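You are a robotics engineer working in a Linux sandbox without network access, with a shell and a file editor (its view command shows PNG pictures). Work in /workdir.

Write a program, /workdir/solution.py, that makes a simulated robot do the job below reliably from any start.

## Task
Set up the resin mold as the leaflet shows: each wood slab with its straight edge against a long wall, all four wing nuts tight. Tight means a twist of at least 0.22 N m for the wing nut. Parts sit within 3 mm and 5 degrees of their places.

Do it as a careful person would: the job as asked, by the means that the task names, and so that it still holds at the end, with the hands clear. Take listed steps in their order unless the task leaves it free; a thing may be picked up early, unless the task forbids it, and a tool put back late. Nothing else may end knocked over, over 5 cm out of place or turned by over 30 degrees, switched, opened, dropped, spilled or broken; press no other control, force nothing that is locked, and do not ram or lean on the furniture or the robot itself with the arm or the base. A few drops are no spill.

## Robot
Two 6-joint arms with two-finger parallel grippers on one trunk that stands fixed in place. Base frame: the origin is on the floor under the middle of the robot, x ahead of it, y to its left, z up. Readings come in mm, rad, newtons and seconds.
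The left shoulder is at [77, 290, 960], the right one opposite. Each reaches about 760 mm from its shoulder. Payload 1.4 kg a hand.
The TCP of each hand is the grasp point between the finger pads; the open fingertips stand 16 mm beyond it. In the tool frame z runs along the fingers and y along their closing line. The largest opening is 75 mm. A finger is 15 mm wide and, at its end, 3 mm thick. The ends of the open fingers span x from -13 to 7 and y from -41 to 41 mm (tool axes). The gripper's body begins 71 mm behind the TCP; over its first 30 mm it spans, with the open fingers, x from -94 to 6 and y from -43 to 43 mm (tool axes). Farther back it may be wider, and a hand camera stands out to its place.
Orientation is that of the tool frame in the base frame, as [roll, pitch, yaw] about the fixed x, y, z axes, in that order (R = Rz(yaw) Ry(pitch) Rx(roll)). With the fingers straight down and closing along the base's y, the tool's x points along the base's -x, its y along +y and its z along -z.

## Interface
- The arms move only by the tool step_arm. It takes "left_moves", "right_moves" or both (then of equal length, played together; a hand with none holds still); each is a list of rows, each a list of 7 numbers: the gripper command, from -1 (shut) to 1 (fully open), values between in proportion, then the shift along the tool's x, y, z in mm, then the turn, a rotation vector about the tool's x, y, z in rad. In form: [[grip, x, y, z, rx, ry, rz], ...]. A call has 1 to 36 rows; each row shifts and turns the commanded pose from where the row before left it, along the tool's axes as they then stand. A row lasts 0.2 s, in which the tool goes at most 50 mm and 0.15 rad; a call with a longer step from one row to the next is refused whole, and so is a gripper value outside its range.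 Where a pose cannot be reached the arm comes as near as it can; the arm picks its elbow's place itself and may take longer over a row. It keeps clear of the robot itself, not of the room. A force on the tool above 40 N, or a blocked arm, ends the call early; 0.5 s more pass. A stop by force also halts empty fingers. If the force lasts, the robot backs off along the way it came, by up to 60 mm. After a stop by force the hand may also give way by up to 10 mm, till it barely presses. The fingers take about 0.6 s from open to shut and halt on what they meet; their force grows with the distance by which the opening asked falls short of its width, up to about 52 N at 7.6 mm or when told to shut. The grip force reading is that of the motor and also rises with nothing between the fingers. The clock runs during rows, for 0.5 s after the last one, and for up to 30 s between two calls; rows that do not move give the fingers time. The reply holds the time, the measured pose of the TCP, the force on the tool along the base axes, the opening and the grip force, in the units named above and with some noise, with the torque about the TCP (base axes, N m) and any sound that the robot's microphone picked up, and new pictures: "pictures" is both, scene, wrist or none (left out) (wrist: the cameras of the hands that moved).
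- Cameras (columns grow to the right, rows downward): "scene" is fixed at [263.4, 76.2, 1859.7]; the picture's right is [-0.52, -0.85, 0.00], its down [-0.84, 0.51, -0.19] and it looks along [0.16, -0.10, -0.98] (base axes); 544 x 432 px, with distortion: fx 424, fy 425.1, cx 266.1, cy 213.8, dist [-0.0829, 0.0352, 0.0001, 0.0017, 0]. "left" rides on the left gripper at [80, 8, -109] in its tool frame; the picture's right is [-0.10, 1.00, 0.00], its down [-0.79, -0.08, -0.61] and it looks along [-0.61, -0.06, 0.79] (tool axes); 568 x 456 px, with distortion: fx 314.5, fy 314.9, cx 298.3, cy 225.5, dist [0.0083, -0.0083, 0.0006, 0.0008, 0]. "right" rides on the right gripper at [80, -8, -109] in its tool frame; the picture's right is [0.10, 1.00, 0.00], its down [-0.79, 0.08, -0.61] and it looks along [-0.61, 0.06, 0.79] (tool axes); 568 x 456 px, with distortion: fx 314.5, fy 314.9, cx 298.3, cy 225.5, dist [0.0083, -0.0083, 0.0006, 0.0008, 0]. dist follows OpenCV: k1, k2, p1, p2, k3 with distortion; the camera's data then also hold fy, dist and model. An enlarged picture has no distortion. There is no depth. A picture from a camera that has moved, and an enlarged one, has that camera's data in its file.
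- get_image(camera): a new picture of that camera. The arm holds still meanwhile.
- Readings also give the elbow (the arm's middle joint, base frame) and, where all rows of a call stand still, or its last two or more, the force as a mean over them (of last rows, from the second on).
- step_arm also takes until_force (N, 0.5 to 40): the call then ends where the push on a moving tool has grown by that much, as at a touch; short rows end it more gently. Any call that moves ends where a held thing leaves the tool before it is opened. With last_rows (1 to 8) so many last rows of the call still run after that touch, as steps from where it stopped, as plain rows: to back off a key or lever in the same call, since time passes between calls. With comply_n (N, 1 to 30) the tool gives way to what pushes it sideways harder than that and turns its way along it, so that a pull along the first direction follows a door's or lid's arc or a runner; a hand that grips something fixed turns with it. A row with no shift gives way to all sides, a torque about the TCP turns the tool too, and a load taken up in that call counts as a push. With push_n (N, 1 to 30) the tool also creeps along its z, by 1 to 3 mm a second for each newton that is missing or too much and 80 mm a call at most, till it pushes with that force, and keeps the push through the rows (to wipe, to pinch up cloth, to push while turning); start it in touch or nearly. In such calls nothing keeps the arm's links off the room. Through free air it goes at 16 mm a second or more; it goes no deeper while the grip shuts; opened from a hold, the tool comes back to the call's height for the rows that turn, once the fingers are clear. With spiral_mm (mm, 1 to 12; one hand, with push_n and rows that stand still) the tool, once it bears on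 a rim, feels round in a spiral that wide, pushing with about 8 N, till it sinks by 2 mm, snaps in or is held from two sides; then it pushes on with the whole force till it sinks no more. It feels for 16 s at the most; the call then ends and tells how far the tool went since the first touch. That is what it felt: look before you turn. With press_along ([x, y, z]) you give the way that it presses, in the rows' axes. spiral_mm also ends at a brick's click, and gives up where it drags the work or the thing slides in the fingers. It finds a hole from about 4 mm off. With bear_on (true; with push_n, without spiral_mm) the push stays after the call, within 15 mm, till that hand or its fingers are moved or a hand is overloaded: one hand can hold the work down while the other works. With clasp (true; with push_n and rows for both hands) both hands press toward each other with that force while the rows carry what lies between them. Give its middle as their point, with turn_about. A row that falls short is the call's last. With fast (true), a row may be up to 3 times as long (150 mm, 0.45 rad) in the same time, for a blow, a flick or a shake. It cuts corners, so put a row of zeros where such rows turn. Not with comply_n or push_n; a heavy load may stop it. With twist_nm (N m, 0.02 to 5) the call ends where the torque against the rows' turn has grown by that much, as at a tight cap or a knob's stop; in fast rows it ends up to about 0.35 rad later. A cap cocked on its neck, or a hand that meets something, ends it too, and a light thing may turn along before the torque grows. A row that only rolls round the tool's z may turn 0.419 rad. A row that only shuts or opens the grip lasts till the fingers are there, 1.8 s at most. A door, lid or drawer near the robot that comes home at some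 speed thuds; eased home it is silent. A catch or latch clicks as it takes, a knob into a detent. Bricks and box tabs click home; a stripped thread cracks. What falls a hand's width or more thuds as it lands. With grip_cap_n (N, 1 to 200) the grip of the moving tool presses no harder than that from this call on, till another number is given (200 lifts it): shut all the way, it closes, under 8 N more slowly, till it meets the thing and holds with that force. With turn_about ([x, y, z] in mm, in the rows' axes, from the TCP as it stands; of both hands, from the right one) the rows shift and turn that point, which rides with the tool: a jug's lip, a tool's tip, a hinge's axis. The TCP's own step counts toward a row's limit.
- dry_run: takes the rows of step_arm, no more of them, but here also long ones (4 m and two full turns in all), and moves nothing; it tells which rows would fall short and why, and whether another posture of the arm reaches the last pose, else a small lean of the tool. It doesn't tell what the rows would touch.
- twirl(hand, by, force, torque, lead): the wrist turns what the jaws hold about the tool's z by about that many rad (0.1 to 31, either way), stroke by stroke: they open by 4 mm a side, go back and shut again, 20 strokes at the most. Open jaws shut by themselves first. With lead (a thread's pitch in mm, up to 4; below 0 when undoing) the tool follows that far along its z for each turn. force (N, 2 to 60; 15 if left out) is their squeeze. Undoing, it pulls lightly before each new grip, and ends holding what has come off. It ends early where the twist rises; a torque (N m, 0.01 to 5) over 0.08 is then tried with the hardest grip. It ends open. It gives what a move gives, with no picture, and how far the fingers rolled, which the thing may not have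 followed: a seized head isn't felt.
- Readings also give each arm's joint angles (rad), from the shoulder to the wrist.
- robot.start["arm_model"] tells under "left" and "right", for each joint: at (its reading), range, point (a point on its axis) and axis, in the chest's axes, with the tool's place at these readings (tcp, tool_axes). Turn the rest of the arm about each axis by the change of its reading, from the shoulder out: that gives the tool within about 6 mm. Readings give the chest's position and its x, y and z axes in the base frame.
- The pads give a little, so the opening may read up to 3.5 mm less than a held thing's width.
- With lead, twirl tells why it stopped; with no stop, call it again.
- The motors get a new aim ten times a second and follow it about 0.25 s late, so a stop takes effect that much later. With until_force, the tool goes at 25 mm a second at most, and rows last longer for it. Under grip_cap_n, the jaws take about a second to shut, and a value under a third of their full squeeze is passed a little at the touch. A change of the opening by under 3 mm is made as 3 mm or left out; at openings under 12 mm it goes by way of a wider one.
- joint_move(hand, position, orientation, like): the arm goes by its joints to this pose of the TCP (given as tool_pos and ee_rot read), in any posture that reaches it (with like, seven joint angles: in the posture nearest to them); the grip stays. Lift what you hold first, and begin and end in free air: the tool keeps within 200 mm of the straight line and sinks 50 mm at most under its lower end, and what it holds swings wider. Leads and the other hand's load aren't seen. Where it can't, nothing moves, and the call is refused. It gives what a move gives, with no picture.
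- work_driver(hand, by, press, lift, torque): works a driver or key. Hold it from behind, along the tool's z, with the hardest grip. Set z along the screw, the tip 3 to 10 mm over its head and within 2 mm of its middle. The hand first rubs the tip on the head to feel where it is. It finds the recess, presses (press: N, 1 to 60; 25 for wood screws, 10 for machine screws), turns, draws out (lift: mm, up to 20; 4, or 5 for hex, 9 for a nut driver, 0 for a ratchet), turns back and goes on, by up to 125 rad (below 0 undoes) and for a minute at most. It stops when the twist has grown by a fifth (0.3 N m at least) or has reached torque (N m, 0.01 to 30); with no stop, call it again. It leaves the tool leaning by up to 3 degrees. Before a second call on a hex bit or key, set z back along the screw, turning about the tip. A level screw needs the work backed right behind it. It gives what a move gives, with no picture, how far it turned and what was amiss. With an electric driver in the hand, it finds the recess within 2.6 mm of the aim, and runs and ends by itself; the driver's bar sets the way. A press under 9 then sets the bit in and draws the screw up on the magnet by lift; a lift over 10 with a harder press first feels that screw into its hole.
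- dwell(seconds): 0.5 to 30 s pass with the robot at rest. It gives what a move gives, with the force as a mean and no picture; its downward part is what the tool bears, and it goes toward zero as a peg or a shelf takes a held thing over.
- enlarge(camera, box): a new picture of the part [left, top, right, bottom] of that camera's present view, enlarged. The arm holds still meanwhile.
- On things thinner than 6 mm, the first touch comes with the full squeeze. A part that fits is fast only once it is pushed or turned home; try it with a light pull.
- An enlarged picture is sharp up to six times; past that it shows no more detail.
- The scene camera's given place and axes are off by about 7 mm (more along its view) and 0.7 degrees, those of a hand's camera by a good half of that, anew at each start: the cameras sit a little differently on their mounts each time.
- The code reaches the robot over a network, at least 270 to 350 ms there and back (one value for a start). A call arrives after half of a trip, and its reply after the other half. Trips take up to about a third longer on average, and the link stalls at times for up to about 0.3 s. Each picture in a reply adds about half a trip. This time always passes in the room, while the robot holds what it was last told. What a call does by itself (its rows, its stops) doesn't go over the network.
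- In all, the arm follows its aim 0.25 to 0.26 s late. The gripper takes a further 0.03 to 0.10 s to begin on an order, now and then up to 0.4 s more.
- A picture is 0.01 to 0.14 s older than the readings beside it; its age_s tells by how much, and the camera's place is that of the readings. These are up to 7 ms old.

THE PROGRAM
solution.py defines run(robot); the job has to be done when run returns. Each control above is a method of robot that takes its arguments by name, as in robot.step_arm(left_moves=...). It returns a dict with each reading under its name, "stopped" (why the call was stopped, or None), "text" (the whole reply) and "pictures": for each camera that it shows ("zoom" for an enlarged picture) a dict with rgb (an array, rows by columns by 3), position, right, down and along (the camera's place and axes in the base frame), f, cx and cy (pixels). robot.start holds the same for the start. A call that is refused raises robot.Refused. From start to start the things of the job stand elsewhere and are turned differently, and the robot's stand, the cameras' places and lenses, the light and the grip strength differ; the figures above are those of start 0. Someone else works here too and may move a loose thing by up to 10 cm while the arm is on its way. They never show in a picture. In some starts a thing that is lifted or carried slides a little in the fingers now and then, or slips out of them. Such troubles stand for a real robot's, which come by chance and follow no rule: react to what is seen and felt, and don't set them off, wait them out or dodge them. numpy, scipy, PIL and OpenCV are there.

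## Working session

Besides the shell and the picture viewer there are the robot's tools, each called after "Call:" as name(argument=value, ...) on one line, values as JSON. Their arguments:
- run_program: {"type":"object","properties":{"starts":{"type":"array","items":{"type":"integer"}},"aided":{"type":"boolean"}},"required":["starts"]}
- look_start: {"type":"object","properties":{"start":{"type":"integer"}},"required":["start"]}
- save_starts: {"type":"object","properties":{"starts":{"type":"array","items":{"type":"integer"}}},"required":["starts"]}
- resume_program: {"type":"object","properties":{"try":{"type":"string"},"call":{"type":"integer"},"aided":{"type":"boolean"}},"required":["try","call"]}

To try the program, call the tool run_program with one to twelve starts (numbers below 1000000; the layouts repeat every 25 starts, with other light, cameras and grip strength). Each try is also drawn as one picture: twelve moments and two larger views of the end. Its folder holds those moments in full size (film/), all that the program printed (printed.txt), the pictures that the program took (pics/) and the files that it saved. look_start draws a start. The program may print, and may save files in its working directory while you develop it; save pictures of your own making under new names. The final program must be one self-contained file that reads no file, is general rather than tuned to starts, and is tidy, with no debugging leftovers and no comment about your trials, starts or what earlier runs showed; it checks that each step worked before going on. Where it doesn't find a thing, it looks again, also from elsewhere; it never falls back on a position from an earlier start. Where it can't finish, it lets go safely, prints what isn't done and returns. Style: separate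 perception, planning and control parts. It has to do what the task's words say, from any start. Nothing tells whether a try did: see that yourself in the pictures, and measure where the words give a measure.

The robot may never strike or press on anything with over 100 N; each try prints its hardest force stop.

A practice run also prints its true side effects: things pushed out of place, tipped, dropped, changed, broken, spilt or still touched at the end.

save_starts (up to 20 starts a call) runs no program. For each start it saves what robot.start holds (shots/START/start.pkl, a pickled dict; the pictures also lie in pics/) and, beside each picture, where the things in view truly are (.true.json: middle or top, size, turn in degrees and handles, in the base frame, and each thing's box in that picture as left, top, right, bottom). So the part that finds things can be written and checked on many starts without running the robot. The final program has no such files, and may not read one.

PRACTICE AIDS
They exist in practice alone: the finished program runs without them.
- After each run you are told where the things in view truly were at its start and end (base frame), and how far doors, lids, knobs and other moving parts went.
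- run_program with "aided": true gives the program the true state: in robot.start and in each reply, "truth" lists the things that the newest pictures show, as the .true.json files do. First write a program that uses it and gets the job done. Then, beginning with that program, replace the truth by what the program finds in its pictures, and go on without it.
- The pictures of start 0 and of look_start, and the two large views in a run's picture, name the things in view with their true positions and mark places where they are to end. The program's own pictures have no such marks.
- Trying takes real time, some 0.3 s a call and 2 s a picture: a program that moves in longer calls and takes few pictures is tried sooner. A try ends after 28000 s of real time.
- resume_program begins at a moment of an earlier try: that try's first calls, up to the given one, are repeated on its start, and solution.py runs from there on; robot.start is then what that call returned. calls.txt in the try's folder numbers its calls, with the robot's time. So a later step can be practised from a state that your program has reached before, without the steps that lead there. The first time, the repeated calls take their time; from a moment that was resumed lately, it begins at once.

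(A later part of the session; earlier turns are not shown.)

Call:
run_program(starts=[1,2,3,4,5,6,7,18])

```text
start 1: the program ran to its end; ended at 109 s after 41 calls; force stops 0; side effects: none; picture: runs/008_start1/film.png
truly, at the start (base frame, mm): long mold wall middle [526.0, 352.0, 753.0], turned 3.0 degrees; short mold wall middle [378.0, 231.0, 753.0], turned 177.0 degrees; walnut slab middle [473.0, -51.0, 749.0], turned 5.0 degrees; clamp bar middle [483.0, 580.0, 749.0], turned -95.0 degrees; long mold wall middle [622.0, 438.0, 753.0], turned -1.0 degrees; short mold wall middle [428.0, 98.0, 753.0], turned 0.0 degrees; maple slab middle [528.0, -130.0, 749.0], turned -3.0 degrees; clamp bar middle [546.0, 494.0, 749.0], turned -91.0 degrees; wing nut middle [568.0, -280.0, 750.0], turned -45.0 degrees; wing nut middle [431.0, -244.0, 750.0], turned -151.0 degrees; wing nut middle [517.0, -204.0, 750.0], turned 81.0 degrees; wing nut middle [759.0, -195.0, 750.0], turned 46.0 degrees; mold base middle [570.0, 150.0, 772.0], turned -90.0 degrees
truly, at the end (base frame, mm): long mold wall middle [526.0, 352.0, 753.0], turned 3.0 degrees; short mold wall middle [378.0, 231.0, 753.0], turned 177.0 degrees; walnut slab middle [473.0, -51.0, 749.0], turned 5.0 degrees; clamp bar middle [483.0, 580.0, 749.0], turned -95.0 degrees; long mold wall middle [622.0, 438.0, 753.0], turned -1.0 degrees; short mold wall middle [428.0, 98.0, 753.0], turned 0.0 degrees; maple slab middle [528.0, -130.0, 749.0], turned -3.0 degrees; clamp bar middle [546.0, 494.0, 749.0], turned -91.0 degrees; wing nut middle [568.0, -280.0, 750.0], turned -45.0 degrees; wing nut middle [431.0, -244.0, 750.0], turned -151.0 degrees; wing nut middle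 [517.0, -204.0, 750.0], turned 81.0 degrees; wing nut middle [759.0, -195.0, 750.0], turned 46.0 degrees; mold base middle [570.0, 150.0, 772.0], turned -90.0 degrees; mold leaflet middle [807.0, 92.0, 873.0], turned -93.0 degrees

start 2: the program ran to its end; ended at 112 s after 41 calls; force stops 0; side effects: none; picture: runs/008_start2/film.png
truly, at the start (base frame, mm): long mold wall middle [520.0, 285.0, 753.0], turned -4.0 degrees; short mold wall middle [395.0, 167.0, 753.0], turned -141.0 degrees; walnut slab middle [559.0, -103.0, 749.0], turned 2.0 degrees; clamp bar middle [591.0, 407.0, 749.0], turned 99.0 degrees; long mold wall middle [540.0, 344.0, 753.0], turned -4.0 degrees; short mold wall middle [412.0, 1.0, 753.0], turned 3.0 degrees; maple slab middle [489.0, -178.0, 749.0], turned 3.0 degrees; clamp bar middle [671.0, 533.0, 749.0], turned 51.0 degrees; wing nut middle [443.0, -273.0, 750.0], turned 85.0 degrees; wing nut middle [549.0, -246.0, 750.0], turned 160.0 degrees; wing nut middle [511.0, -355.0, 750.0], turned -36.0 degrees; wing nut middle [570.0, -330.0, 750.0], turned 92.0 degrees; mold base middle [570.0, 100.0, 772.0], turned -90.0 degrees
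truly, at the end (base frame, mm): long mold wall middle [520.0, 285.0, 753.0], turned -4.0 degrees; short mold wall middle [395.0, 167.0, 753.0], turned -141.0 degrees; walnut slab middle [559.0, -103.0, 749.0], turned 2.0 degrees; clamp bar middle [591.0, 407.0, 749.0], turned 99.0 degrees; long mold wall middle [540.0, 344.0, 753.0], turned -4.0 degrees; short mold wall middle [412.0, 1.0, 753.0], turned 3.0 degrees; maple slab middle [489.0, -178.0, 749.0], turned 3.0 degrees; clamp bar middle [671.0, 533.0, 749.0], turned 51.0 degrees; wing nut middle [443.0, -273.0, 750.0], turned 85.0 degrees; wing nut middle [549.0, -246.0, 750.0], turned 160.0 degrees; wing nut middle [511.0, -355.0, 750.0], turned -36.0 degrees; wing nut middle [570.0, -330.0, 750.0], turned 92.0 degrees; mold base middle [570.0, 100.0, 772.0], turned -90.0 degrees; mold leaflet middle [808.0, 33.0, 873.0], turned -86.0 degrees

start 3: the program ran to its end; ended at 111 s after 40 calls; force stops 0; side effects: none; picture: runs/008_start3/film.png
truly, at the start (base frame, mm): long mold wall middle [510.0, 288.0, 753.0], turned -3.0 degrees; short mold wall middle [390.0, 180.0, 753.0], turned 156.0 degrees; walnut slab middle [572.0, -106.0, 749.0], turned 1.0 degrees; clamp bar middle [495.0, 410.0, 749.0], turned -78.0 degrees; long mold wall middle [592.0, 339.0, 753.0], turned -178.0 degrees; short mold wall middle [393.0, -35.0, 753.0], turned 24.0 degrees; maple slab middle [478.0, -180.0, 749.0], turned 3.0 degrees; clamp bar middle [623.0, 556.0, 749.0], turned -70.0 degrees; wing nut middle [378.0, -272.0, 750.0], turned -79.0 degrees; wing nut middle [485.0, -332.0, 750.0], turned 52.0 degrees; wing nut middle [615.0, -331.0, 750.0], turned 86.0 degrees; wing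 nut middle [699.0, -241.0, 750.0], turned -97.0 degrees
truly, at the end (base frame, mm): long mold wall middle [510.0, 288.0, 753.0], turned -3.0 degrees; short mold wall middle [390.0, 180.0, 753.0], turned 156.0 degrees; walnut slab middle [572.0, -106.0, 749.0], turned 1.0 degrees; clamp bar middle [495.0, 410.0, 749.0], turned -78.0 degrees; long mold wall middle [592.0, 339.0, 753.0], turned -178.0 degrees; short mold wall middle [393.0, -35.0, 753.0], turned 24.0 degrees; maple slab middle [478.0, -180.0, 749.0], turned 3.0 degrees; clamp bar middle [623.0, 556.0, 749.0], turned -70.0 degrees; wing nut middle [378.0, -272.0, 750.0], turned -79.0 degrees; wing nut middle [485.0, -332.0, 750.0], turned 52.0 degrees; wing nut middle [615.0, -331.0, 750.0], turned 86.0 degrees; wing nut middle [699.0, -241.0, 750.0], turned -97.0 degrees; mold base middle [570.0, 100.0, 772.0], turned -90.0 degrees; mold leaflet middle [822.0, 83.0, 873.0], turned -90.0 degrees

start 4: the program ran to its end; ended at 115 s after 40 calls; force stops 0; side effects: none; picture: runs/008_start4/film.png
truly, at the start (base frame, mm): long mold wall middle [518.0, 209.0, 753.0], turned 0.0 degrees; short mold wall middle [398.0, 74.0, 753.0], turned 4.0 degrees; walnut slab middle [546.0, -195.0, 749.0], turned 0.0 degrees; clamp bar middle [484.0, 349.0, 749.0], turned 79.0 degrees; long mold wall middle [529.0, 270.0, 753.0], turned 1.0 degrees; short mold wall middle [387.0, -128.0, 753.0], turned 0.0 degrees; maple slab middle [635.0, -284.0, 749.0], turned -4.0 degrees; clamp bar middle [521.0, 470.0, 749.0], turned -78.0 degrees; wing nut middle [446.0, -365.0, 750.0], turned 39.0 degrees; wing nut middle [535.0, -408.0, 750.0], turned -127.0 degrees; wing nut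 middle [564.0, -478.0, 750.0], turned 42.0 degrees; wing nut middle [721.0, -403.0, 750.0], turned 26.0 degrees; mold base middle [570.0, 0.0, 772.0], turned -90.0 degrees
truly, at the end (base frame, mm): long mold wall middle [518.0, 209.0, 753.0], turned 0.0 degrees; short mold wall middle [398.0, 74.0, 753.0], turned 4.0 degrees; walnut slab middle [546.0, -195.0, 749.0], turned 0.0 degrees; clamp bar middle [484.0, 349.0, 749.0], turned 79.0 degrees; long mold wall middle [529.0, 270.0, 753.0], turned 1.0 degrees; short mold wall middle [387.0, -128.0, 753.0], turned 0.0 degrees; maple slab middle [635.0, -284.0, 749.0], turned -4.0 degrees; clamp bar middle [521.0, 470.0, 749.0], turned -78.0 degrees; wing nut middle [446.0, -365.0, 750.0], turned 39.0 degrees; wing nut middle [535.0, -408.0, 750.0], turned -127.0 degrees; wing nut middle [564.0, -478.0, 750.0], turned 42.0 degrees; wing nut middle [721.0, -403.0, 750.0], turned 26.0 degrees; mold base middle [570.0, 0.0, 772.0], turned -90.0 degrees; mold leaflet middle [817.0, 62.0, 873.0], turned -91.0 degrees

start 5: the program ran to its end; ended at 109 s after 39 calls; force stops 0; side effects: none; picture: runs/008_start5/film.png
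truly, at the start (base frame, mm): long mold wall middle [527.0, 362.0, 753.0], turned 0.0 degrees; short mold wall middle [417.0, 248.0, 753.0], turned 12.0 degrees; walnut slab middle [510.0, -50.0, 749.0], turned 172.0 degrees; clamp bar middle [541.0, 466.0, 749.0], turned -92.0 degrees; long mold wall middle [513.0, 414.0, 753.0], turned 2.0 degrees; short mold wall middle [432.0, 81.0, 753.0], turned -4.0 degrees; maple slab middle [562.0, -184.0, 749.0], turned -3.0 degrees; clamp bar middle [518.0, 597.0, 749.0], turned 37.0 degrees; wing nut middle [393.0, -197.0, 750.0], turned 13.0 degrees; wing nut middle [546.0, -284.0, 750.0], turned -96.0 degrees; wing nut middle [463.0, -272.0, 750.0], turned 141.0 degrees; wing nut middle [600.0, -275.0, 750.0], turned -52.0 degrees; mold base middle [570.0, 150.0, 772.0], turned -90.0 degrees
truly, at the end (base frame, mm): long mold wall middle [527.0, 362.0, 753.0], turned 0.0 degrees; short mold wall middle [417.0, 248.0, 753.0], turned 12.0 degrees; walnut slab middle [510.0, -50.0, 749.0], turned 172.0 degrees; clamp bar middle [541.0, 466.0, 749.0], turned -92.0 degrees; long mold wall middle [513.0, 414.0, 753.0], turned 2.0 degrees; short mold wall middle [432.0, 81.0, 753.0], turned -4.0 degrees; maple slab middle [562.0, -184.0, 749.0], turned -3.0 degrees; clamp bar middle [518.0, 597.0, 749.0], turned 37.0 degrees; wing nut middle [393.0, -197.0, 750.0], turned 13.0 degrees; wing nut middle [546.0, -284.0, 750.0], turned -96.0 degrees; wing nut middle [463.0, -272.0, 750.0], turned 141.0 degrees; wing nut middle [600.0, -275.0, 750.0], turned -52.0 degrees; mold base middle [570.0, 150.0, 772.0], turned -90.0 degrees; mold leaflet middle [801.0, 69.0, 873.0], turned -90.0 degrees

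start 6: the program ran to its end; ended at 111 s after 40 calls; force stops 0; side effects: none; picture: runs/008_start6/film.png
truly, at the start (base frame, mm): long mold wall middle [527.0, 261.0, 753.0], turned -1.0 degrees; short mold wall middle [391.0, 107.0, 753.0], turned -174.0 degrees; walnut slab middle [522.0, -150.0, 749.0], turned -10.0 degrees; clamp bar middle [592.0, 370.0, 749.0], turned -89.0 degrees; long mold wall middle [550.0, 303.0, 753.0], turned -1.0 degrees; short mold wall middle [374.0, -79.0, 753.0], turned -1.0 degrees; maple slab middle [530.0, -250.0, 749.0], turned 0.0 degrees; clamp bar middle [558.0, 471.0, 749.0], turned -73.0 degrees; wing nut middle [466.0, -378.0, 750.0], turned -70.0 degrees; wing nut middle [407.0, -344.0, 750.0], turned 148.0 degrees; wing nut middle [590.0, -316.0, 750.0], turned 22.0 degrees; wing nut middle [636.0, -413.0, 750.0], turned -176.0 degrees; mold base middle [570.0, 50.0, 772.0], turned -90.0 degrees
truly, at the end (base frame, mm): long mold wall middle [527.0, 261.0, 753.0], turned -1.0 degrees; short mold wall middle [391.0, 107.0, 753.0], turned -174.0 degrees; walnut slab middle [522.0, -150.0, 749.0], turned -10.0 degrees; clamp bar middle [592.0, 370.0, 749.0], turned -89.0 degrees; long mold wall middle [550.0, 303.0, 753.0], turned -1.0 degrees; short mold wall middle [374.0, -79.0, 753.0], turned -1.0 degrees; maple slab middle [530.0, -250.0, 749.0], turned 0.0 degrees; clamp bar middle [558.0, 471.0, 749.0], turned -73.0 degrees; wing nut middle [466.0, -378.0, 750.0], turned -70.0 degrees; wing nut middle [407.0, -344.0, 750.0], turned 148.0 degrees; wing nut middle [590.0, -316.0, 750.0], turned 22.0 degrees; wing nut middle [636.0, -413.0, 750.0], turned -176.0 degrees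; mold base middle [570.0, 50.0, 772.0], turned -90.0 degrees; mold leaflet middle [819.0, 50.0, 873.0], turned -90.0 degrees

start 7: the program ran to its end; ended at 115 s after 41 calls; force stops 0; side effects: none; picture: runs/008_start7/film.png
truly, at the start (base frame, mm): long mold wall middle [548.0, 172.0, 753.0], turned 1.0 degrees; short mold wall middle [371.0, 112.0, 753.0], turned -8.0 degrees; walnut slab middle [543.0, -222.0, 749.0], turned -1.0 degrees; clamp bar middle [607.0, 349.0, 749.0], turned -84.0 degrees; long mold wall middle [498.0, 253.0, 753.0], turned 3.0 degrees; short mold wall middle [399.0, -100.0, 753.0], turned -19.0 degrees; maple slab middle [510.0, -310.0, 749.0], turned -2.0 degrees; clamp bar middle [538.0, 470.0, 749.0], turned 54.0 degrees; wing nut middle [563.0, -404.0, 750.0], turned -156.0 degrees; wing nut middle [444.0, -462.0, 750.0], turned -23.0 degrees; wing nut middle [505.0, -452.0, 750.0], turned -159.0 degrees; wing nut middle [659.0, -398.0, 750.0], turned 138.0 degrees
truly, at the end (base frame, mm): long mold wall middle [548.0, 172.0, 753.0], turned 1.0 degrees; short mold wall middle [371.0, 112.0, 753.0], turned -8.0 degrees; walnut slab middle [543.0, -222.0, 749.0], turned -1.0 degrees; clamp bar middle [607.0, 349.0, 749.0], turned -84.0 degrees; long mold wall middle [498.0, 253.0, 753.0], turned 3.0 degrees; short mold wall middle [399.0, -100.0, 753.0], turned -19.0 degrees; maple slab middle [510.0, -310.0, 749.0], turned -2.0 degrees; clamp bar middle [538.0, 470.0, 749.0], turned 54.0 degrees; wing nut middle [563.0, -404.0, 750.0], turned -156.0 degrees; wing nut middle [444.0, -462.0, 750.0], turned -23.0 degrees; wing nut middle [505.0, -452.0, 750.0], turned -159.0 degrees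; wing nut middle [659.0, -398.0, 750.0], turned 138.0 degrees; mold base middle [570.0, 0.0, 772.0], turned -90.0 degrees; mold leaflet middle [806.0, -9.0, 873.0], turned -88.0 degrees

start 18: the program ran to its end; ended at 125 s after 41 calls; force stops 0; side effects: none; picture: runs/008_start18/film.png
truly, at the start (base frame, mm): long mold wall middle [515.0, 264.0, 753.0], turned 16.0 degrees; short mold wall middle [403.0, 126.0, 753.0], turned 7.0 degrees; walnut slab middle [559.0, -138.0, 749.0], turned -4.0 degrees; clamp bar middle [504.0, 527.0, 749.0], turned 71.0 degrees; long mold wall middle [534.0, 345.0, 753.0], turned 1.0 degrees; short mold wall middle [399.0, -57.0, 753.0], turned -1.0 degrees; maple slab middle [553.0, -231.0, 749.0], turned 5.0 degrees; clamp bar middle [605.0, 411.0, 749.0], turned -97.0 degrees; wing nut middle [407.0, -313.0, 750.0], turned -80.0 degrees; wing nut middle [492.0, -424.0, 750.0], turned 150.0 degrees; wing nut middle [557.0, -401.0, 750.0], turned -148.0 degrees; wing nut middle [566.0, -335.0, 750.0], turned -63.0 degrees; mold base middle [570.0, 50.0, 772.0], turned -90.0 degrees
truly, at the end (base frame, mm): long mold wall middle [515.0, 264.0, 753.0], turned 16.0 degrees; short mold wall middle [403.0, 126.0, 753.0], turned 7.0 degrees; walnut slab middle [559.0, -138.0, 749.0], turned -4.0 degrees; clamp bar middle [504.0, 527.0, 749.0], turned 71.0 degrees; long mold wall middle [534.0, 345.0, 753.0], turned 1.0 degrees; short mold wall middle [399.0, -57.0, 753.0], turned -1.0 degrees; maple slab middle [553.0, -231.0, 749.0], turned 5.0 degrees; clamp bar middle [605.0, 411.0, 749.0], turned -97.0 degrees; wing nut middle [407.0, -313.0, 750.0], turned -80.0 degrees; wing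 nut middle [492.0, -424.0, 750.0], turned 150.0 degrees; wing nut middle [557.0, -401.0, 750.0], turned -148.0 degrees; wing nut middle [566.0, -335.0, 750.0], turned -63.0 degrees; mold base middle [570.0, 50.0, 772.0], turned -90.0 degrees; mold leaflet middle [797.0, 2.0, 873.0], turned -88.0 degrees
```

```bash
cd /workdir; ls; ls runs | tail -20; wc -l src/*.py dev/*.py; for s in 1 2; do echo == $s; cat runs/008_start$s/log.txt; done
```

```text
dev
old
pics
runs
shots
solution.py
src
start0
view
003_start11
004_start0
005_start8
006_start19
006_start3
006_start8
007_start0
007_start10
007_start16
007_start18
007_start22
007_start9
008_start1
008_start18
008_start2
008_start3
008_start4
008_start5
008_start6
008_start7
  162 src/a_geometry.py
  220 src/b_models.py
  126 src/c_belief.py
  326 src/d_vision.py
  144 src/e_world.py
   36 src/f_planning.py
  172 src/g_control.py
   78 dev/ba.py
   14 dev/core.py
   18 dev/data.py
   16 dev/dbg.py
   11 dev/draw.py
   25 dev/e1.py
   28 dev/e2.py
   19 dev/e3.py
   38 dev/e4.py
   25 dev/kin0.py
   69 dev/lib0.py
   19 dev/meas0.py
   21 dev/meas1.py
    4 dev/mk.py
   11 dev/mon.py
   12 dev/mont.py
   22 dev/t1.py
   15 dev/t10.py
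   30 dev/t2.py
   31 dev/t3.py
   46 dev/t4.py
   15 dev/t5.py
    8 dev/t6.py
   37 dev/t7.py
   13 dev/t8.py
   11 dev/t9.py
   26 dev/t9b.py
   44 dev/x1.py
 1892 total
== 1
tiles 5 lost [] 740.2341541402403
left look True moved [ 4.2 -3.2 15.9 -1.1 -4.8 -0. ] agree 906 0.95 mol 274 1.00 lon 153 1.00 lon 27 0.97 sho 102 1.00 sho 14 1.00 map 89 0.99 wal 126 0.81 win 36 0.80 win 37 0.76 win 48 0.89
left look True moved [ 0.5  7.  -5.9  0.3 -0.1  0.1] agree 683 1.00 mol 170 0.99 lon 154 1.00 lon 124 1.00 cla 116 1.00 cla 120 1.00
left look True moved [-2.5  0.7 -6.2 -0.   0.5  0. ] agree 564 0.95 mol 119 1.00 lon 229 1.00 lon 65 0.98 sho 58 0.50 cla 93 1.00
left look True moved [-0.2  0.  -1.1 -0.1  0.1  0.1] agree 585 0.92 mol 275 0.99 lon 120 1.00 sho 69 1.00 sho 120 0.63
left look True moved [-0.7  0.2 -0.9  0.1  0.1 -0.1] agree 903 0.95 mol 361 0.99 lon 102 0.99 lon 40 1.00 sho 166 1.00 map 69 0.97 wal 110 0.66 win 55 0.99
[ -8.3   1.3  -0.   -0.3 -15.    0. ] [  2.4 -11.8   9.3 -76.    4.6  -5.1   0.    0.9   2.4  10.    5.    0. ]
right look False moved [ 5.9 13.6  1.7  3.  -1.5 -0.9] agree 712 0.99 mol 245 1.00 lon 94 0.97 lon 96 0.96 sho 110 1.00 sho 47 1.00 wal 57 1.00 cla 47 0.93 cla 16 1.00
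right look True moved [ 0.1 -2.4 -0.2  0.   0.  -0.2] agree 730 0.98 mol 143 1.00 lon 45 0.96 lon 8 0.98 sho 72 1.00 sho 46 1.00 map 111 1.00 wal 146 1.00 cla 12 1.00 win 71 0.99 win 76 0.89
right look True moved [ 0.8 -1.1  0.6  0.  -0.2 -0.3] agree 445 0.87 mol 140 1.00 sho 89 0.63 sho 46 0.91 wal 171 0.87
right look True moved [-1.   0.3 -0.5 -0.2  0.   0.2] agree 697 0.95 mol 227 0.99 sho 164 1.00 map 69 0.87 wal 153 0.94 win 84 0.84
right look True moved [ 1.4 -1.1  0.5  0.  -0.1 -0.2] agree 818 0.97 mol 287 0.99 lon 124 0.96 lon 100 0.95 sho 104 1.00 sho 62 0.87 cla 87 0.96 cla 52 0.96
[ -2.4   0.4   0.6   0.1 -17.6   0. ] [  1.1   4.7   0.8 -55.3   7.2 -20.4   0.    0.8   1.9   7.5   4.1   0. ]
mold base [577.6 153.8 738.7] 90.2
long wall [533.3 355.7 738.8] 3.0
long wall [628.4 441.4 738.8] -1.2
short wall [435.8 101.4 738.7] 90.3
short wall [385.9 233.6 738.8] 87.7
maple slab [ 536.1 -125.6  738.8] -3.0
walnut slab [480.8 -47.3 738.7] 4.7
clamp bar [552.4 497.1 738.7] -0.8
clamp bar [489.7 583.1 738.8] 175.5
wing nut [ 439.5 -241.5  738.8] 29.0
wing nut [ 577.4 -276.9  738.8] 134.9
wing nut [ 525.5 -200.6  738.8] 80.9
wing nut [ 767.7 -191.5  738.8] 46.3
servo [-1.6 -0.5 -0.1  0.1 -0.  -0.3] [0.5 0.7 2.7] [ 1.8 -0.4 -0.7] [-0.1 -0.1 -2. ] [-1.1  0.4 -0.5] [ 1.7 -1.8  2.7]
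servo [-3.1  2.8 -0.2  0.1  0.3  0. ] [-0.7 -0.2  2.7] [ 0.8 -0.8 -1.2] [ 0.1 -1.  -1.3] [-0.4  1.6 -0.2] [-1.3 -0.2 -2.1]
servo [-0.9 -0.1  0.4  0.3  0.1  0. ] [ 1.8 -0.9  1.2] [-0.9 -0.1  2. ] [-0.1 -0.1 -2. ] [ 0.5  0.3 -1.9] [-0.9 -0.  -1.8]
== 2
tiles 5 lost [] 734.7527040723946
left look False moved [  3.5 -11.6   6.8  -1.5  -3.1  -2.9] agree 759 0.96 mol 282 1.00 lon 123 0.99 sho 61 1.00 sho 91 1.00 map 71 0.98 wal 54 0.82 win 45 0.78 win 32 0.87
left look True moved [ 1.8  6.4 -4.6  0.3 -0.2  0.2] agree 690 0.99 mol 193 0.98 lon 134 1.00 lon 162 1.00 sho 48 1.00 cla 99 1.00 cla 54 1.00
left look True moved [-0.9  0.9 -2.8 -0.1 -0.3 -0. ] agree 595 1.00 mol 132 1.00 lon 247 1.00 lon 129 0.99 cla 74 1.00 cla 13 1.00
left look True moved [ 0.2  0.2 -0.5 -0.1 -0.   0.1] agree 551 0.93 mol 224 1.00 lon 116 1.00 sho 126 0.80 sho 61 0.97 wal 25 0.58
left look True moved [ 0.2  1.  -0.1  0.1 -0.   0.1] agree 991 0.96 mol 377 0.97 lon 99 0.99 lon 18 0.96 sho 60 1.00 sho 155 1.00 map 83 0.99 wal 137 0.89 win 62 0.88
[ -7.6   1.3  -0.2  -0.9 -15.7  -0.1] [-14.7  -4.8   8.7 -67.6  -9.5 -34.7   0.    0.6   2.3  14.6   4.2   0. ]
right look True moved [ 0.3  1.2  2.3  1.  -0.8 -0.4] agree 826 0.96 mol 268 0.99 lon 103 0.78 lon 83 0.94 sho 89 0.97 sho 92 1.00 wal 58 1.00 cla 69 0.97 cla 65 1.00
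right look True moved [-1.3 -1.4 -1.3 -0.1  0.3  0.1] agree 1047 0.95 mol 192 0.99 lon 68 1.00 lon 53 0.95 sho 52 0.98 sho 86 1.00 map 142 1.00 wal 108 0.98 cla 38 1.00 cla 18 1.00 win 88 0.85 win 76 0.83 win 57 0.83 win 71 0.92
right look True moved [ 1.  -1.1  1.1  0.  -0.3 -0.3] agree 566 0.93 mol 260 0.99 sho 52 0.87 sho 100 0.67 map 28 1.00 wal 126 1.00
right look True moved [-1.   0.5 -0.1  0.   0.1  0.3] agree 624 0.91 mol 212 0.99 sho 52 0.94 sho 150 0.99 map 97 1.00 wal 113 0.59
right look True moved [ 0.8 -1.5 -1.  -0.2 -0.  -0.2] agree 848 0.96 mol 308 0.97 lon 111 0.98 lon 106 0.94 sho 116 0.96 sho 46 1.00 cla 86 0.94 cla 74 0.94
[ -3.4  -1.   -0.4   1.  -14.7  -0. ] [ -5.5  -1.8   3.5 -22.4   0.   -0.2   0.    0.7   2.8  10.2   3.9   0. ]
mold base [572.7  93.9 738.9] 89.2
long wall [524.8 279.4 738.8] -4.7
long wall [545.8 337.6 738.8] -4.7
short wall [398.7 163.2 738.9] 128.8
short wall [413.3  -2.7 738.8] 91.8
maple slab [ 488.1 -181.8  738.9] 2.0
walnut slab [ 558.6 -108.   738.8] 0.8
clamp bar [598.  400.3 738.9] 8.2
clamp bar [679.5 524.6 738.8] 140.2
wing nut [ 441.  -276.4  738.9] 83.9
wing nut [ 566.5 -335.7  738.9] 91.7
wing nut [ 546.6 -251.   738.9] 158.7
wing nut [ 508.  -359.8  738.9] 143.6
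servo [ 0.4  0.1  0.5 -0.2 -0.2  0. ] [ 0.7 -0.3  2.1] [ 0.7 -1.  -0.2] [-3.1  1.  -0.9] [ 1.8 -0.6  0.1] [-0.5  0.3 -1.1]
servo [-0.7  1.  -2.5  0.3  0.7  0.1] [0.2 0.1 0.7] [-1.4 -0.7  2.1] [ 1.7 -0.6  2. ] [-0.1  0.6  0.8] [-1.8  0.1 -0.3]
servo [-0.2 -0.3  0.8  0.1  0.1  0.2] [ 0.2 -0.2  0.5] [-0.2  1.  -1.3] [-0.8 -0.2 -1.3] [-1.5  0.   0.6] [-0.2  0.9 -2.4]
```

```bash
cd /workdir; cat src/a_geometry.py src/b_models.py
```

```text
"""Sets up the resin mold: long walls, short walls, slabs, clamp bars and wing nuts.

Lengths are in mm, angles in rad unless a name says otherwise, poses are 4 x 4 matrices.
The parts of this file: geometry, models, perception, planning, control, the job.
"""
import itertools

import cv2
import numpy as np
from scipy import ndimage
from scipy.spatial import ConvexHull
from scipy.spatial.transform import Rotation

# ======================================================================================
# Geometry
# ======================================================================================
inv = np.linalg.inv
norm = np.linalg.norm
rad = np.radians
UP = np.array([0.0, 0.0, 1.0])


def rot(vector):
    return cv2.Rodrigues(np.asarray(vector, float))[0]


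def rotvec(matrix):
    return Rotation.from_matrix(matrix[:3, :3]).as_rotvec()


def rot_x(angle):
    c, s = np.cos(angle), np.sin(angle)
    return np.array([[1, 0, 0], [0, c, -s], [0, s, c]])


def rot_y(angle):
    c, s = np.cos(angle), np.sin(angle)
    return np.array([[c, 0, s], [0, 1, 0], [-s, 0, c]])


def rot_z(angle):
    c, s = np.cos(angle), np.sin(angle)
    return np.array([[c, -s, 0], [s, c, 0], [0, 0, 1]])


def skew(vector):
    x, y, z = vector
    return np.array([[0, -z, y], [z, 0, -x], [-y, x, 0]])


def pose(rotation=np.eye(3), position=(0, 0, 0)):
    out = np.eye(4)
    out[:3, :3], out[:3, 3] = rotation, position
    return out


def flat(x, y, z, yaw=0.0):
    return pose(rot_z(yaw), (x, y, z))


def yaw_of(frame):
    return np.arctan2(frame[1, 0], frame[0, 0])


def wrap(angle, period=2 * np.pi):
    return (angle + period / 2) % period - period / 2


def apply(frame, points):
    return np.asarray(points, float) @ frame[:3, :3].T + frame[:3, 3]


def shifted(frame, step):
    return pose(frame[:3, :3], frame[:3, 3] + step)


def raised(frame, height):
    return shifted(frame, UP * height)


def slid(frame, x=0.0, y=0.0, z=0.0):
    """The frame, moved along its own axes."""
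    return shifted(frame, frame[:3, :3] @ [x, y, z])


def turned(frame, vector, pivot):
    """The frame, turned by a rotation vector about a point."""
    turn = rot(vector)
    return pose(turn @ frame[:3, :3], turn @ (frame[:3, 3] - pivot) + pivot)


def nudged(frame, twist):
    return pose(rot(twist[3:]) @ frame[:3, :3], frame[:3, 3] + twist[:3])


def difference(frame, origin):
    """The twist that nudges origin to frame."""
    return np.r_[frame[:3, 3] - origin[:3, 3], rotvec(frame[:3, :3] @ origin[:3, :3].T)]


def blend(start, end, share):
    return nudged(start, share * difference(end, start))


def spread(shift, turn_deg):
    """Six standard deviations of a pose, from one or three values for each half."""
    return np.r_[np.ones(3) * shift, rad(np.ones(3) * turn_deg)]


def rectangle(length, width):
    return np.array([[-1, -1], [1, -1], [1, 1], [-1, 1]]) * [length / 2, width / 2]


def circle(x, y, radius, count=12):
    angles = np.arange(count) * 2 * np.pi / count
    return np.c_[x + radius * np.cos(angles), y + radius * np.sin(angles)]


def at_height(points, z):
    return np.c_[points, np.full(len(points), float(z))]


def prism(outline, low, high):
    return np.vstack([at_height(outline, low), at_height(outline, high)])


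def box(xs, ys, zs):
    return np.array(list(itertools.product(xs, ys, zs)), float)


def along_line(corners, step):
    """Points at about even steps along a chain of corners, and the chain's direction at each."""
    points, directions = [], []
    for a, b in zip(corners, corners[1:]):
        a, b = np.asarray(a, float), np.asarray(b, float)
        count = max(1, round(norm(b - a) / step))
        points.extend(a + (b - a) * (i + 0.5) / count for i in range(count))
        directions.extend([(b - a) / norm(b - a)] * count)
    return np.array(points), np.array(directions)


class Solid:
    """The convex hull of some points."""

    def __init__(self, corners):
        self.corners = np.asarray(corners, float)
        planes = np.unique(ConvexHull(self.corners).equations.round(4), axis=0)
        self.normals, self.offsets = planes[:, :3], planes[:, 3]

    def distance(self, points):
        """About how far the points are outside; negative inside."""
        return (points @ self.normals.T + self.offsets).max(axis=-1)

    def hides(self, eye, points, margin):
        """Whether the solid, grown by the margin, lies between the eye and each point."""
        start = self.normals @ eye + self.offsets - margin
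        rate = (points - eye) @ self.normals.T
        crossing = -start / np.where(np.abs(rate) < 1e-9, 1e-9, rate)
        enter = np.where(rate < 0, crossing, 0).max(axis=1)
        leave = np.where(rate >= 0, crossing, 1).min(axis=1)
        return enter < np.minimum(leave, 1)

# ======================================================================================
# Models of the parts
# ======================================================================================
STUD_X, STUD_Y, STUD_RADIUS, STUD_TOP = 60.0, 81.0, 4.0, 65.0
STUDS = [(sx * STUD_X, sy * STUD_Y) for sy in (-1, 1) for sx in (-1, 1)]
PLATE_TOP, WALL_HEIGHT = 15.0, 26.0
NOTCH_X, NOTCH_WIDTH, NOTCH_DEPTH = 116.0, 13.2, 5.0
BARK = 2.2
FACE_EDGE, DARK_EDGE, ANY_EDGE = range(3)  # bounds the top face / has its darker side inside / neither


class Shape:
    """A part as the cameras see it: a top face with holes, over a solid body.

    Its x runs along its length and its z up from its underside.
    """

    def __init__(self, name, colour, outline, height, holes=(), footprint=None, period=2 * np.pi):
        self.name, self.colour, self.height, self.period = name, colour, height, period
        self.outline, self.holes = np.asarray(outline, float), holes
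        self.footprint = self.outline if footprint is None else footprint
        self.length, self.width = np.ptp(self.footprint, axis=0)
        self.extras = self.make_extras()
        self.solids = [Solid(prism(self.footprint, 0, height))] + self.extras
        self.top = max(solid.corners[:, 2].max() for solid in self.solids)
        self.rim, self.outward = self.make_rim()
        self.face = self.make_face()

    def make_extras(self):
        """The solids that stand out of the body."""
        return []

    def make_rim(self):
        points, directions = along_line([*self.outline, self.outline[0]], 1.5)
        normals = directions[:, ::-1] * [1, -1]
        ring = circle(0, 0, 1, 28)
        for x, y, radius in self.holes:
            points, normals = np.vstack([points, ring * radius + [x, y]]), np.vstack([normals, -ring])
        return at_height(points, self.height), at_height(normals, 0)

    def make_face(self):
        step = max(1.2, np.sqrt(self.length * self.width / 250))
        xs, ys = (np.arange(-size / 2 + step / 2, size / 2, step) for size in (self.length, self.width))
        contour = self.outline.astype(np.float32)
        inside = [(x, y) for x in xs for y in ys
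                  if cv2.pointPolygonTest(contour, (x, y), True) > 1.0
                  and all(np.hypot(x - hx, y - hy) > r + 1.0 for hx, hy, r in self.holes)]
        return at_height(inside, self.height)

    def edges(self, eye):
        """Points on the edges that show from the eye, with their directions, outward ways and kinds."""
        shown = np.ones(len(self.rim), bool)
        for solid in self.extras:
            shown &= ~solid.hides(eye, self.rim, 0.7)
        return self.rim[shown], np.cross(UP, self.outward[shown]), self.outward[shown], np.full(shown.sum(), FACE_EDGE)


def joined(*edge_sets):
    return tuple(np.concatenate(column) for column in zip(*edge_sets))


def post_sides(x, y, radius, heights, eye, kind):
    """The two edges of an upright cylinder, seen from the eye."""
    ray = np.array([x, y]) - eye[:2]
    across = np.array([-ray[1], ray[0], 0]) / norm(ray)
    heights = heights if norm(ray) > 5 * radius else heights[:0]
    outward = np.repeat([across, -across], len(heights), axis=0)
    points = np.c_[np.tile([x, y], (len(outward), 1)), np.tile(heights, 2)] + radius * outward
    return points, np.tile(UP, (len(points), 1)), outward, np.full(len(points), kind)


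class BaseShape(Shape):
    def make_extras(self):
        return [Solid(prism(circle(x, y, STUD_RADIUS), PLATE_TOP, STUD_TOP)) for x, y in STUDS]

    def edges(self, eye):
        heights = np.arange(PLATE_TOP + 4, STUD_TOP - 2.5, 1.5)
        return joined(super().edges(eye), *(post_sides(x, y, 3.85, heights, eye, DARK_EDGE) for x, y in STUDS))


class NutShape(Shape):
    HUB_RADIUS, WING_THICKNESS = 9.0, 3.0
    WING = np.array([(9, 2), (13.6, 2.9), (18.8, 10.4), (18.8, 17.5), (15.7, 19.7), (10.7, 17), (7.1, 10.2)])

    def make_extras(self):
        half = self.WING_THICKNESS / 2
        return [Solid([(side * x, y, z) for x, z in self.WING for y in (-half, half)]) for side in (-1, 1)]

    def edges(self, eye):
        sets = [post_sides(0, 0, self.HUB_RADIUS, np.arange(1.5, 9, 1.0), eye, ANY_EDGE)]
        profile, directions = along_line(np.insert(self.WING, 1, 0, axis=1), 1.0)
        facets = directions[:, ::-1] * [1, 0, -1]
        for side, face in itertools.product((-1, 1), (-1, 1)):
            mirror = np.array([side, 1, 1])
            points = profile * mirror + [0, face * self.WING_THICKNESS / 2, 0]
            shown = (face * (eye - points)[:, 1] > 0) | (((eye - points) * facets * mirror).sum(axis=1) > 0)
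            sets.append((points[shown], directions[shown] * mirror, facets[shown] * mirror,
                         np.full(shown.sum(), ANY_EDGE)))
        edges = joined(*sets)
        shown = ~np.any([solid.hides(eye, edges[0], -0.3) for solid in self.solids], axis=0)
        return joined(super().edges(eye), [column[shown] for column in edges])


def long_wall_outline():
    near, far, inner = NOTCH_X - NOTCH_WIDTH / 2, NOTCH_X + NOTCH_WIDTH / 2, 10.8 - NOTCH_DEPTH
    half = [(131.8, 10.8), (far, 10.8), (far, inner), (near, inner), (near, 10.8)]
    return [(-131.8, -10.8), (131.8, -10.8)] + half + [(-x, y) for x, y in half[::-1]]


def slab_shape(name, widths):
    """A slab from its widths at even steps; the straight edge is on its -y side."""
    xs, edge = np.linspace(108.2, -108.2, len(widths)), -(max(widths) + BARK) / 2
    wavy = np.c_[xs, edge + np.array(widths[::-1])]
    straight = [(-108.2, edge), (108.2, edge)]
    return Shape(name + " slab", name, np.vstack([straight, wavy]), 18.0,
                 footprint=np.vstack([straight, wavy + [0, BARK]]))


BASE = BaseShape("mold base", "white", rectangle(279.3, 199.3), PLATE_TOP - 0.3, period=np.pi)
LONG_WALL = Shape("long wall", "blue", long_wall_outline(), WALL_HEIGHT,
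                  holes=[(-STUD_X, 0, 4.4), (STUD_X, 0, 4.4)])
SHORT_WALL = Shape("short wall", "blue", rectangle(147.4, 10.6), WALL_HEIGHT - 0.2,
                   footprint=rectangle(149, 12), period=np.pi)
WALNUT = slab_shape("walnut", [32.1, 30.9, 30.7, 31.8, 32.7, 33.4, 33.6, 34.1, 34.7, 36.6, 39.8, 43.0,
                               45.4, 46.2, 45.3, 43.3, 41.2, 39.8, 39.0, 38.3, 37.0, 35.4])
MAPLE = slab_shape("maple", [33.0, 36.4, 40.3, 43.0, 44.3, 44.4, 43.5, 42.7, 42.3, 42.2, 41.9, 40.8,
                             38.3, 34.8, 31.6, 29.8, 29.3, 30.4, 32.4, 34.2, 35.3, 35.8])
BAR = Shape("clamp bar", "metal", rectangle(189.7, 23.6), 17.5,
            holes=[(-STUD_Y, 0, 4.65), (STUD_Y, 0, 4.65)], period=np.pi)
NUT = NutShape("wing nut", "metal", circle(0, 0, 8.4, 32), 10.2, holes=[(0, 0, 4.35)],
               footprint=circle(0, 0, NutShape.HUB_RADIUS, 16), period=np.pi)
KIT = {BASE: 1, LONG_WALL: 2, SHORT_WALL: 2, MAPLE: 1, WALNUT: 1, BAR: 2, NUT: 4}


# ======================================================================================
# Models of the hand and the arm
# ======================================================================================
SIDE = {"left": 1, "right": -1}
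FULL_OPENING, FINGERTIP = 75.0, 16.0
DOWN = np.diag([-1.0, 1.0, -1.0])
UPPER_ARM, FOREARM, WRIST = 264.0, np.array([-60.0, 0.0, 245.0]), 74.0
TOOL = np.array([44.0, 0.0, 166.3])  # from the wrist's centre to the TCP, in the tool's axes
# The joints: azimuth, shoulder, elbow, wrist pitch, wrist tilt, roll.
JOINT_LIMITS = np.array([[-2.5, -1.5, 0.3, -1.536, -1.53, -2.06], [2.5, 2.06, 3.05, 1.536, 1.53, 2.06]])


class FingerShape:
    """The outline of a fingertip, in the tool's axes with the pad at y = 0."""
    colour = "black"
    solids, face = [], None

    def __init__(self, side):
        self.name, mirror = "finger", [1, side, 1]
        lines = [([(4, 0, 16), (-6, 0, 16), (-9.5, 0, 12)], (0, -1, 0)),
                 ([(6, 0.7, 15.9), (6, 2.0, 15.9)], (1, 0, 1)),
                 ([(6, 2.7, 14.8), (6, 6.3, -4)], (0, 1, 0))]
        self.sets = []
        for corners, outward in lines:
            points, directions = along_line(np.array(corners) * mirror, 0.7)
            self.sets.append((points, directions, np.tile(np.array(outward) * mirror, (len(points), 1)),
                              np.full(len(points), DARK_EDGE)))

    def edges(self, eye):
        return joined(*self.sets)


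def hand_solids(opening):
    """The fingers and the gripper's body, in the tool's axes."""
    solids = []
    for side in (-1, 1):
        tip = box((-7, 6), (0, 3), [FINGERTIP])
        bend = box((-22, 7), (0, 8), [-9])
        root = box((-60, 9), (0, 40), [-71])
        for corners in (np.vstack([tip, bend]), np.vstack([bend, root])):
            solids.append(Solid(corners * [1, side, 1] + [0, side * opening / 2, 0]))
    solids.append(Solid(box((-94, 9), (-opening / 2 - 36, opening / 2 + 36), (-101, -68))))
    return solids


def arm_chain(joints):
    """A point on each joint's axis, the axes and the tool's pose, from the arm's foot."""
    azimuth, shoulder, elbow, pitch, tilt, roll = joints
    swing = rot_z(azimuth)
    upper, fore, hand = (swing @ rot_y(angle) for angle in np.cumsum([shoulder, elbow, pitch]))
    points = np.cumsum([np.zeros(3), swing[:, 0] * 20, upper[:, 2] * UPPER_ARM, fore @ FOREARM, hand[:, 2] * WRIST,
                        np.zeros(3)], axis=0)
    hanging = hand @ rot_y(-np.pi)
    rotation = hanging @ rot_x(tilt) @ rot_z(roll) @ DOWN
    axes = np.array([UP, swing[:, 1], swing[:, 1], swing[:, 1], hanging[:, 0], -rotation[:, 2]])
    return points, axes, pose(rotation, points[-1] + rotation @ TOOL)


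def arm_joints(tool):
    """The joints for a pose from the arm's foot, and the distance from the shoulder to the wrist."""
    centre = tool[:3, 3] - tool[:3, :3] @ TOOL
    azimuth = np.arctan2(centre[1], centre[0])
    hand = rot_z(-azimuth) @ tool[:3, :3] @ DOWN
    pitch = np.arctan2(hand[0, 2], hand[2, 2]) + np.pi
    out, up = np.hypot(*centre[:2]) - 20 - WRIST * np.sin(pitch), centre[2] - WRIST * np.cos(pitch)
    stretch, fore = np.hypot(out, up), norm(FOREARM)
    bend = np.arccos(np.clip((stretch ** 2 - UPPER_ARM ** 2 - fore ** 2) / (2 * UPPER_ARM * fore), -1, 1))
    shoulder = np.arctan2(out, up) - np.arctan2(fore * np.sin(bend), UPPER_ARM + fore * np.cos(bend))
    elbow = bend + np.arctan2(-FOREARM[0], FOREARM[2])
    tilt, roll = np.arcsin(np.clip(-hand[1, 2], -1, 1)), np.arctan2(hand[1, 0], hand[1, 1])
    return np.array([azimuth, shoulder, elbow, pitch - shoulder - elbow, tilt, roll]), stretch


def weight_torques(joints):
    """About what the arm's own weight puts on each joint, in N m."""
    points, axes, tool = arm_chain(joints)
    masses = [(points[1:3].mean(axis=0), 1.0, 1), (points[2:4].mean(axis=0), 0.8, 2), (points[4], 0.4, 3),
              (apply(tool, (-44, 0, -100)), 0.7, 5)]
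    torques = np.zeros(6)
    for centre, kilograms, last_joint in masses:
        arms = centre - points[:last_joint + 1]
        torques[:last_joint + 1] += 9.81e-3 * kilograms * (
            arms[:, 0] * axes[:last_joint + 1, 1] - arms[:, 1] * axes[:last_joint + 1, 0])
    return torques
```

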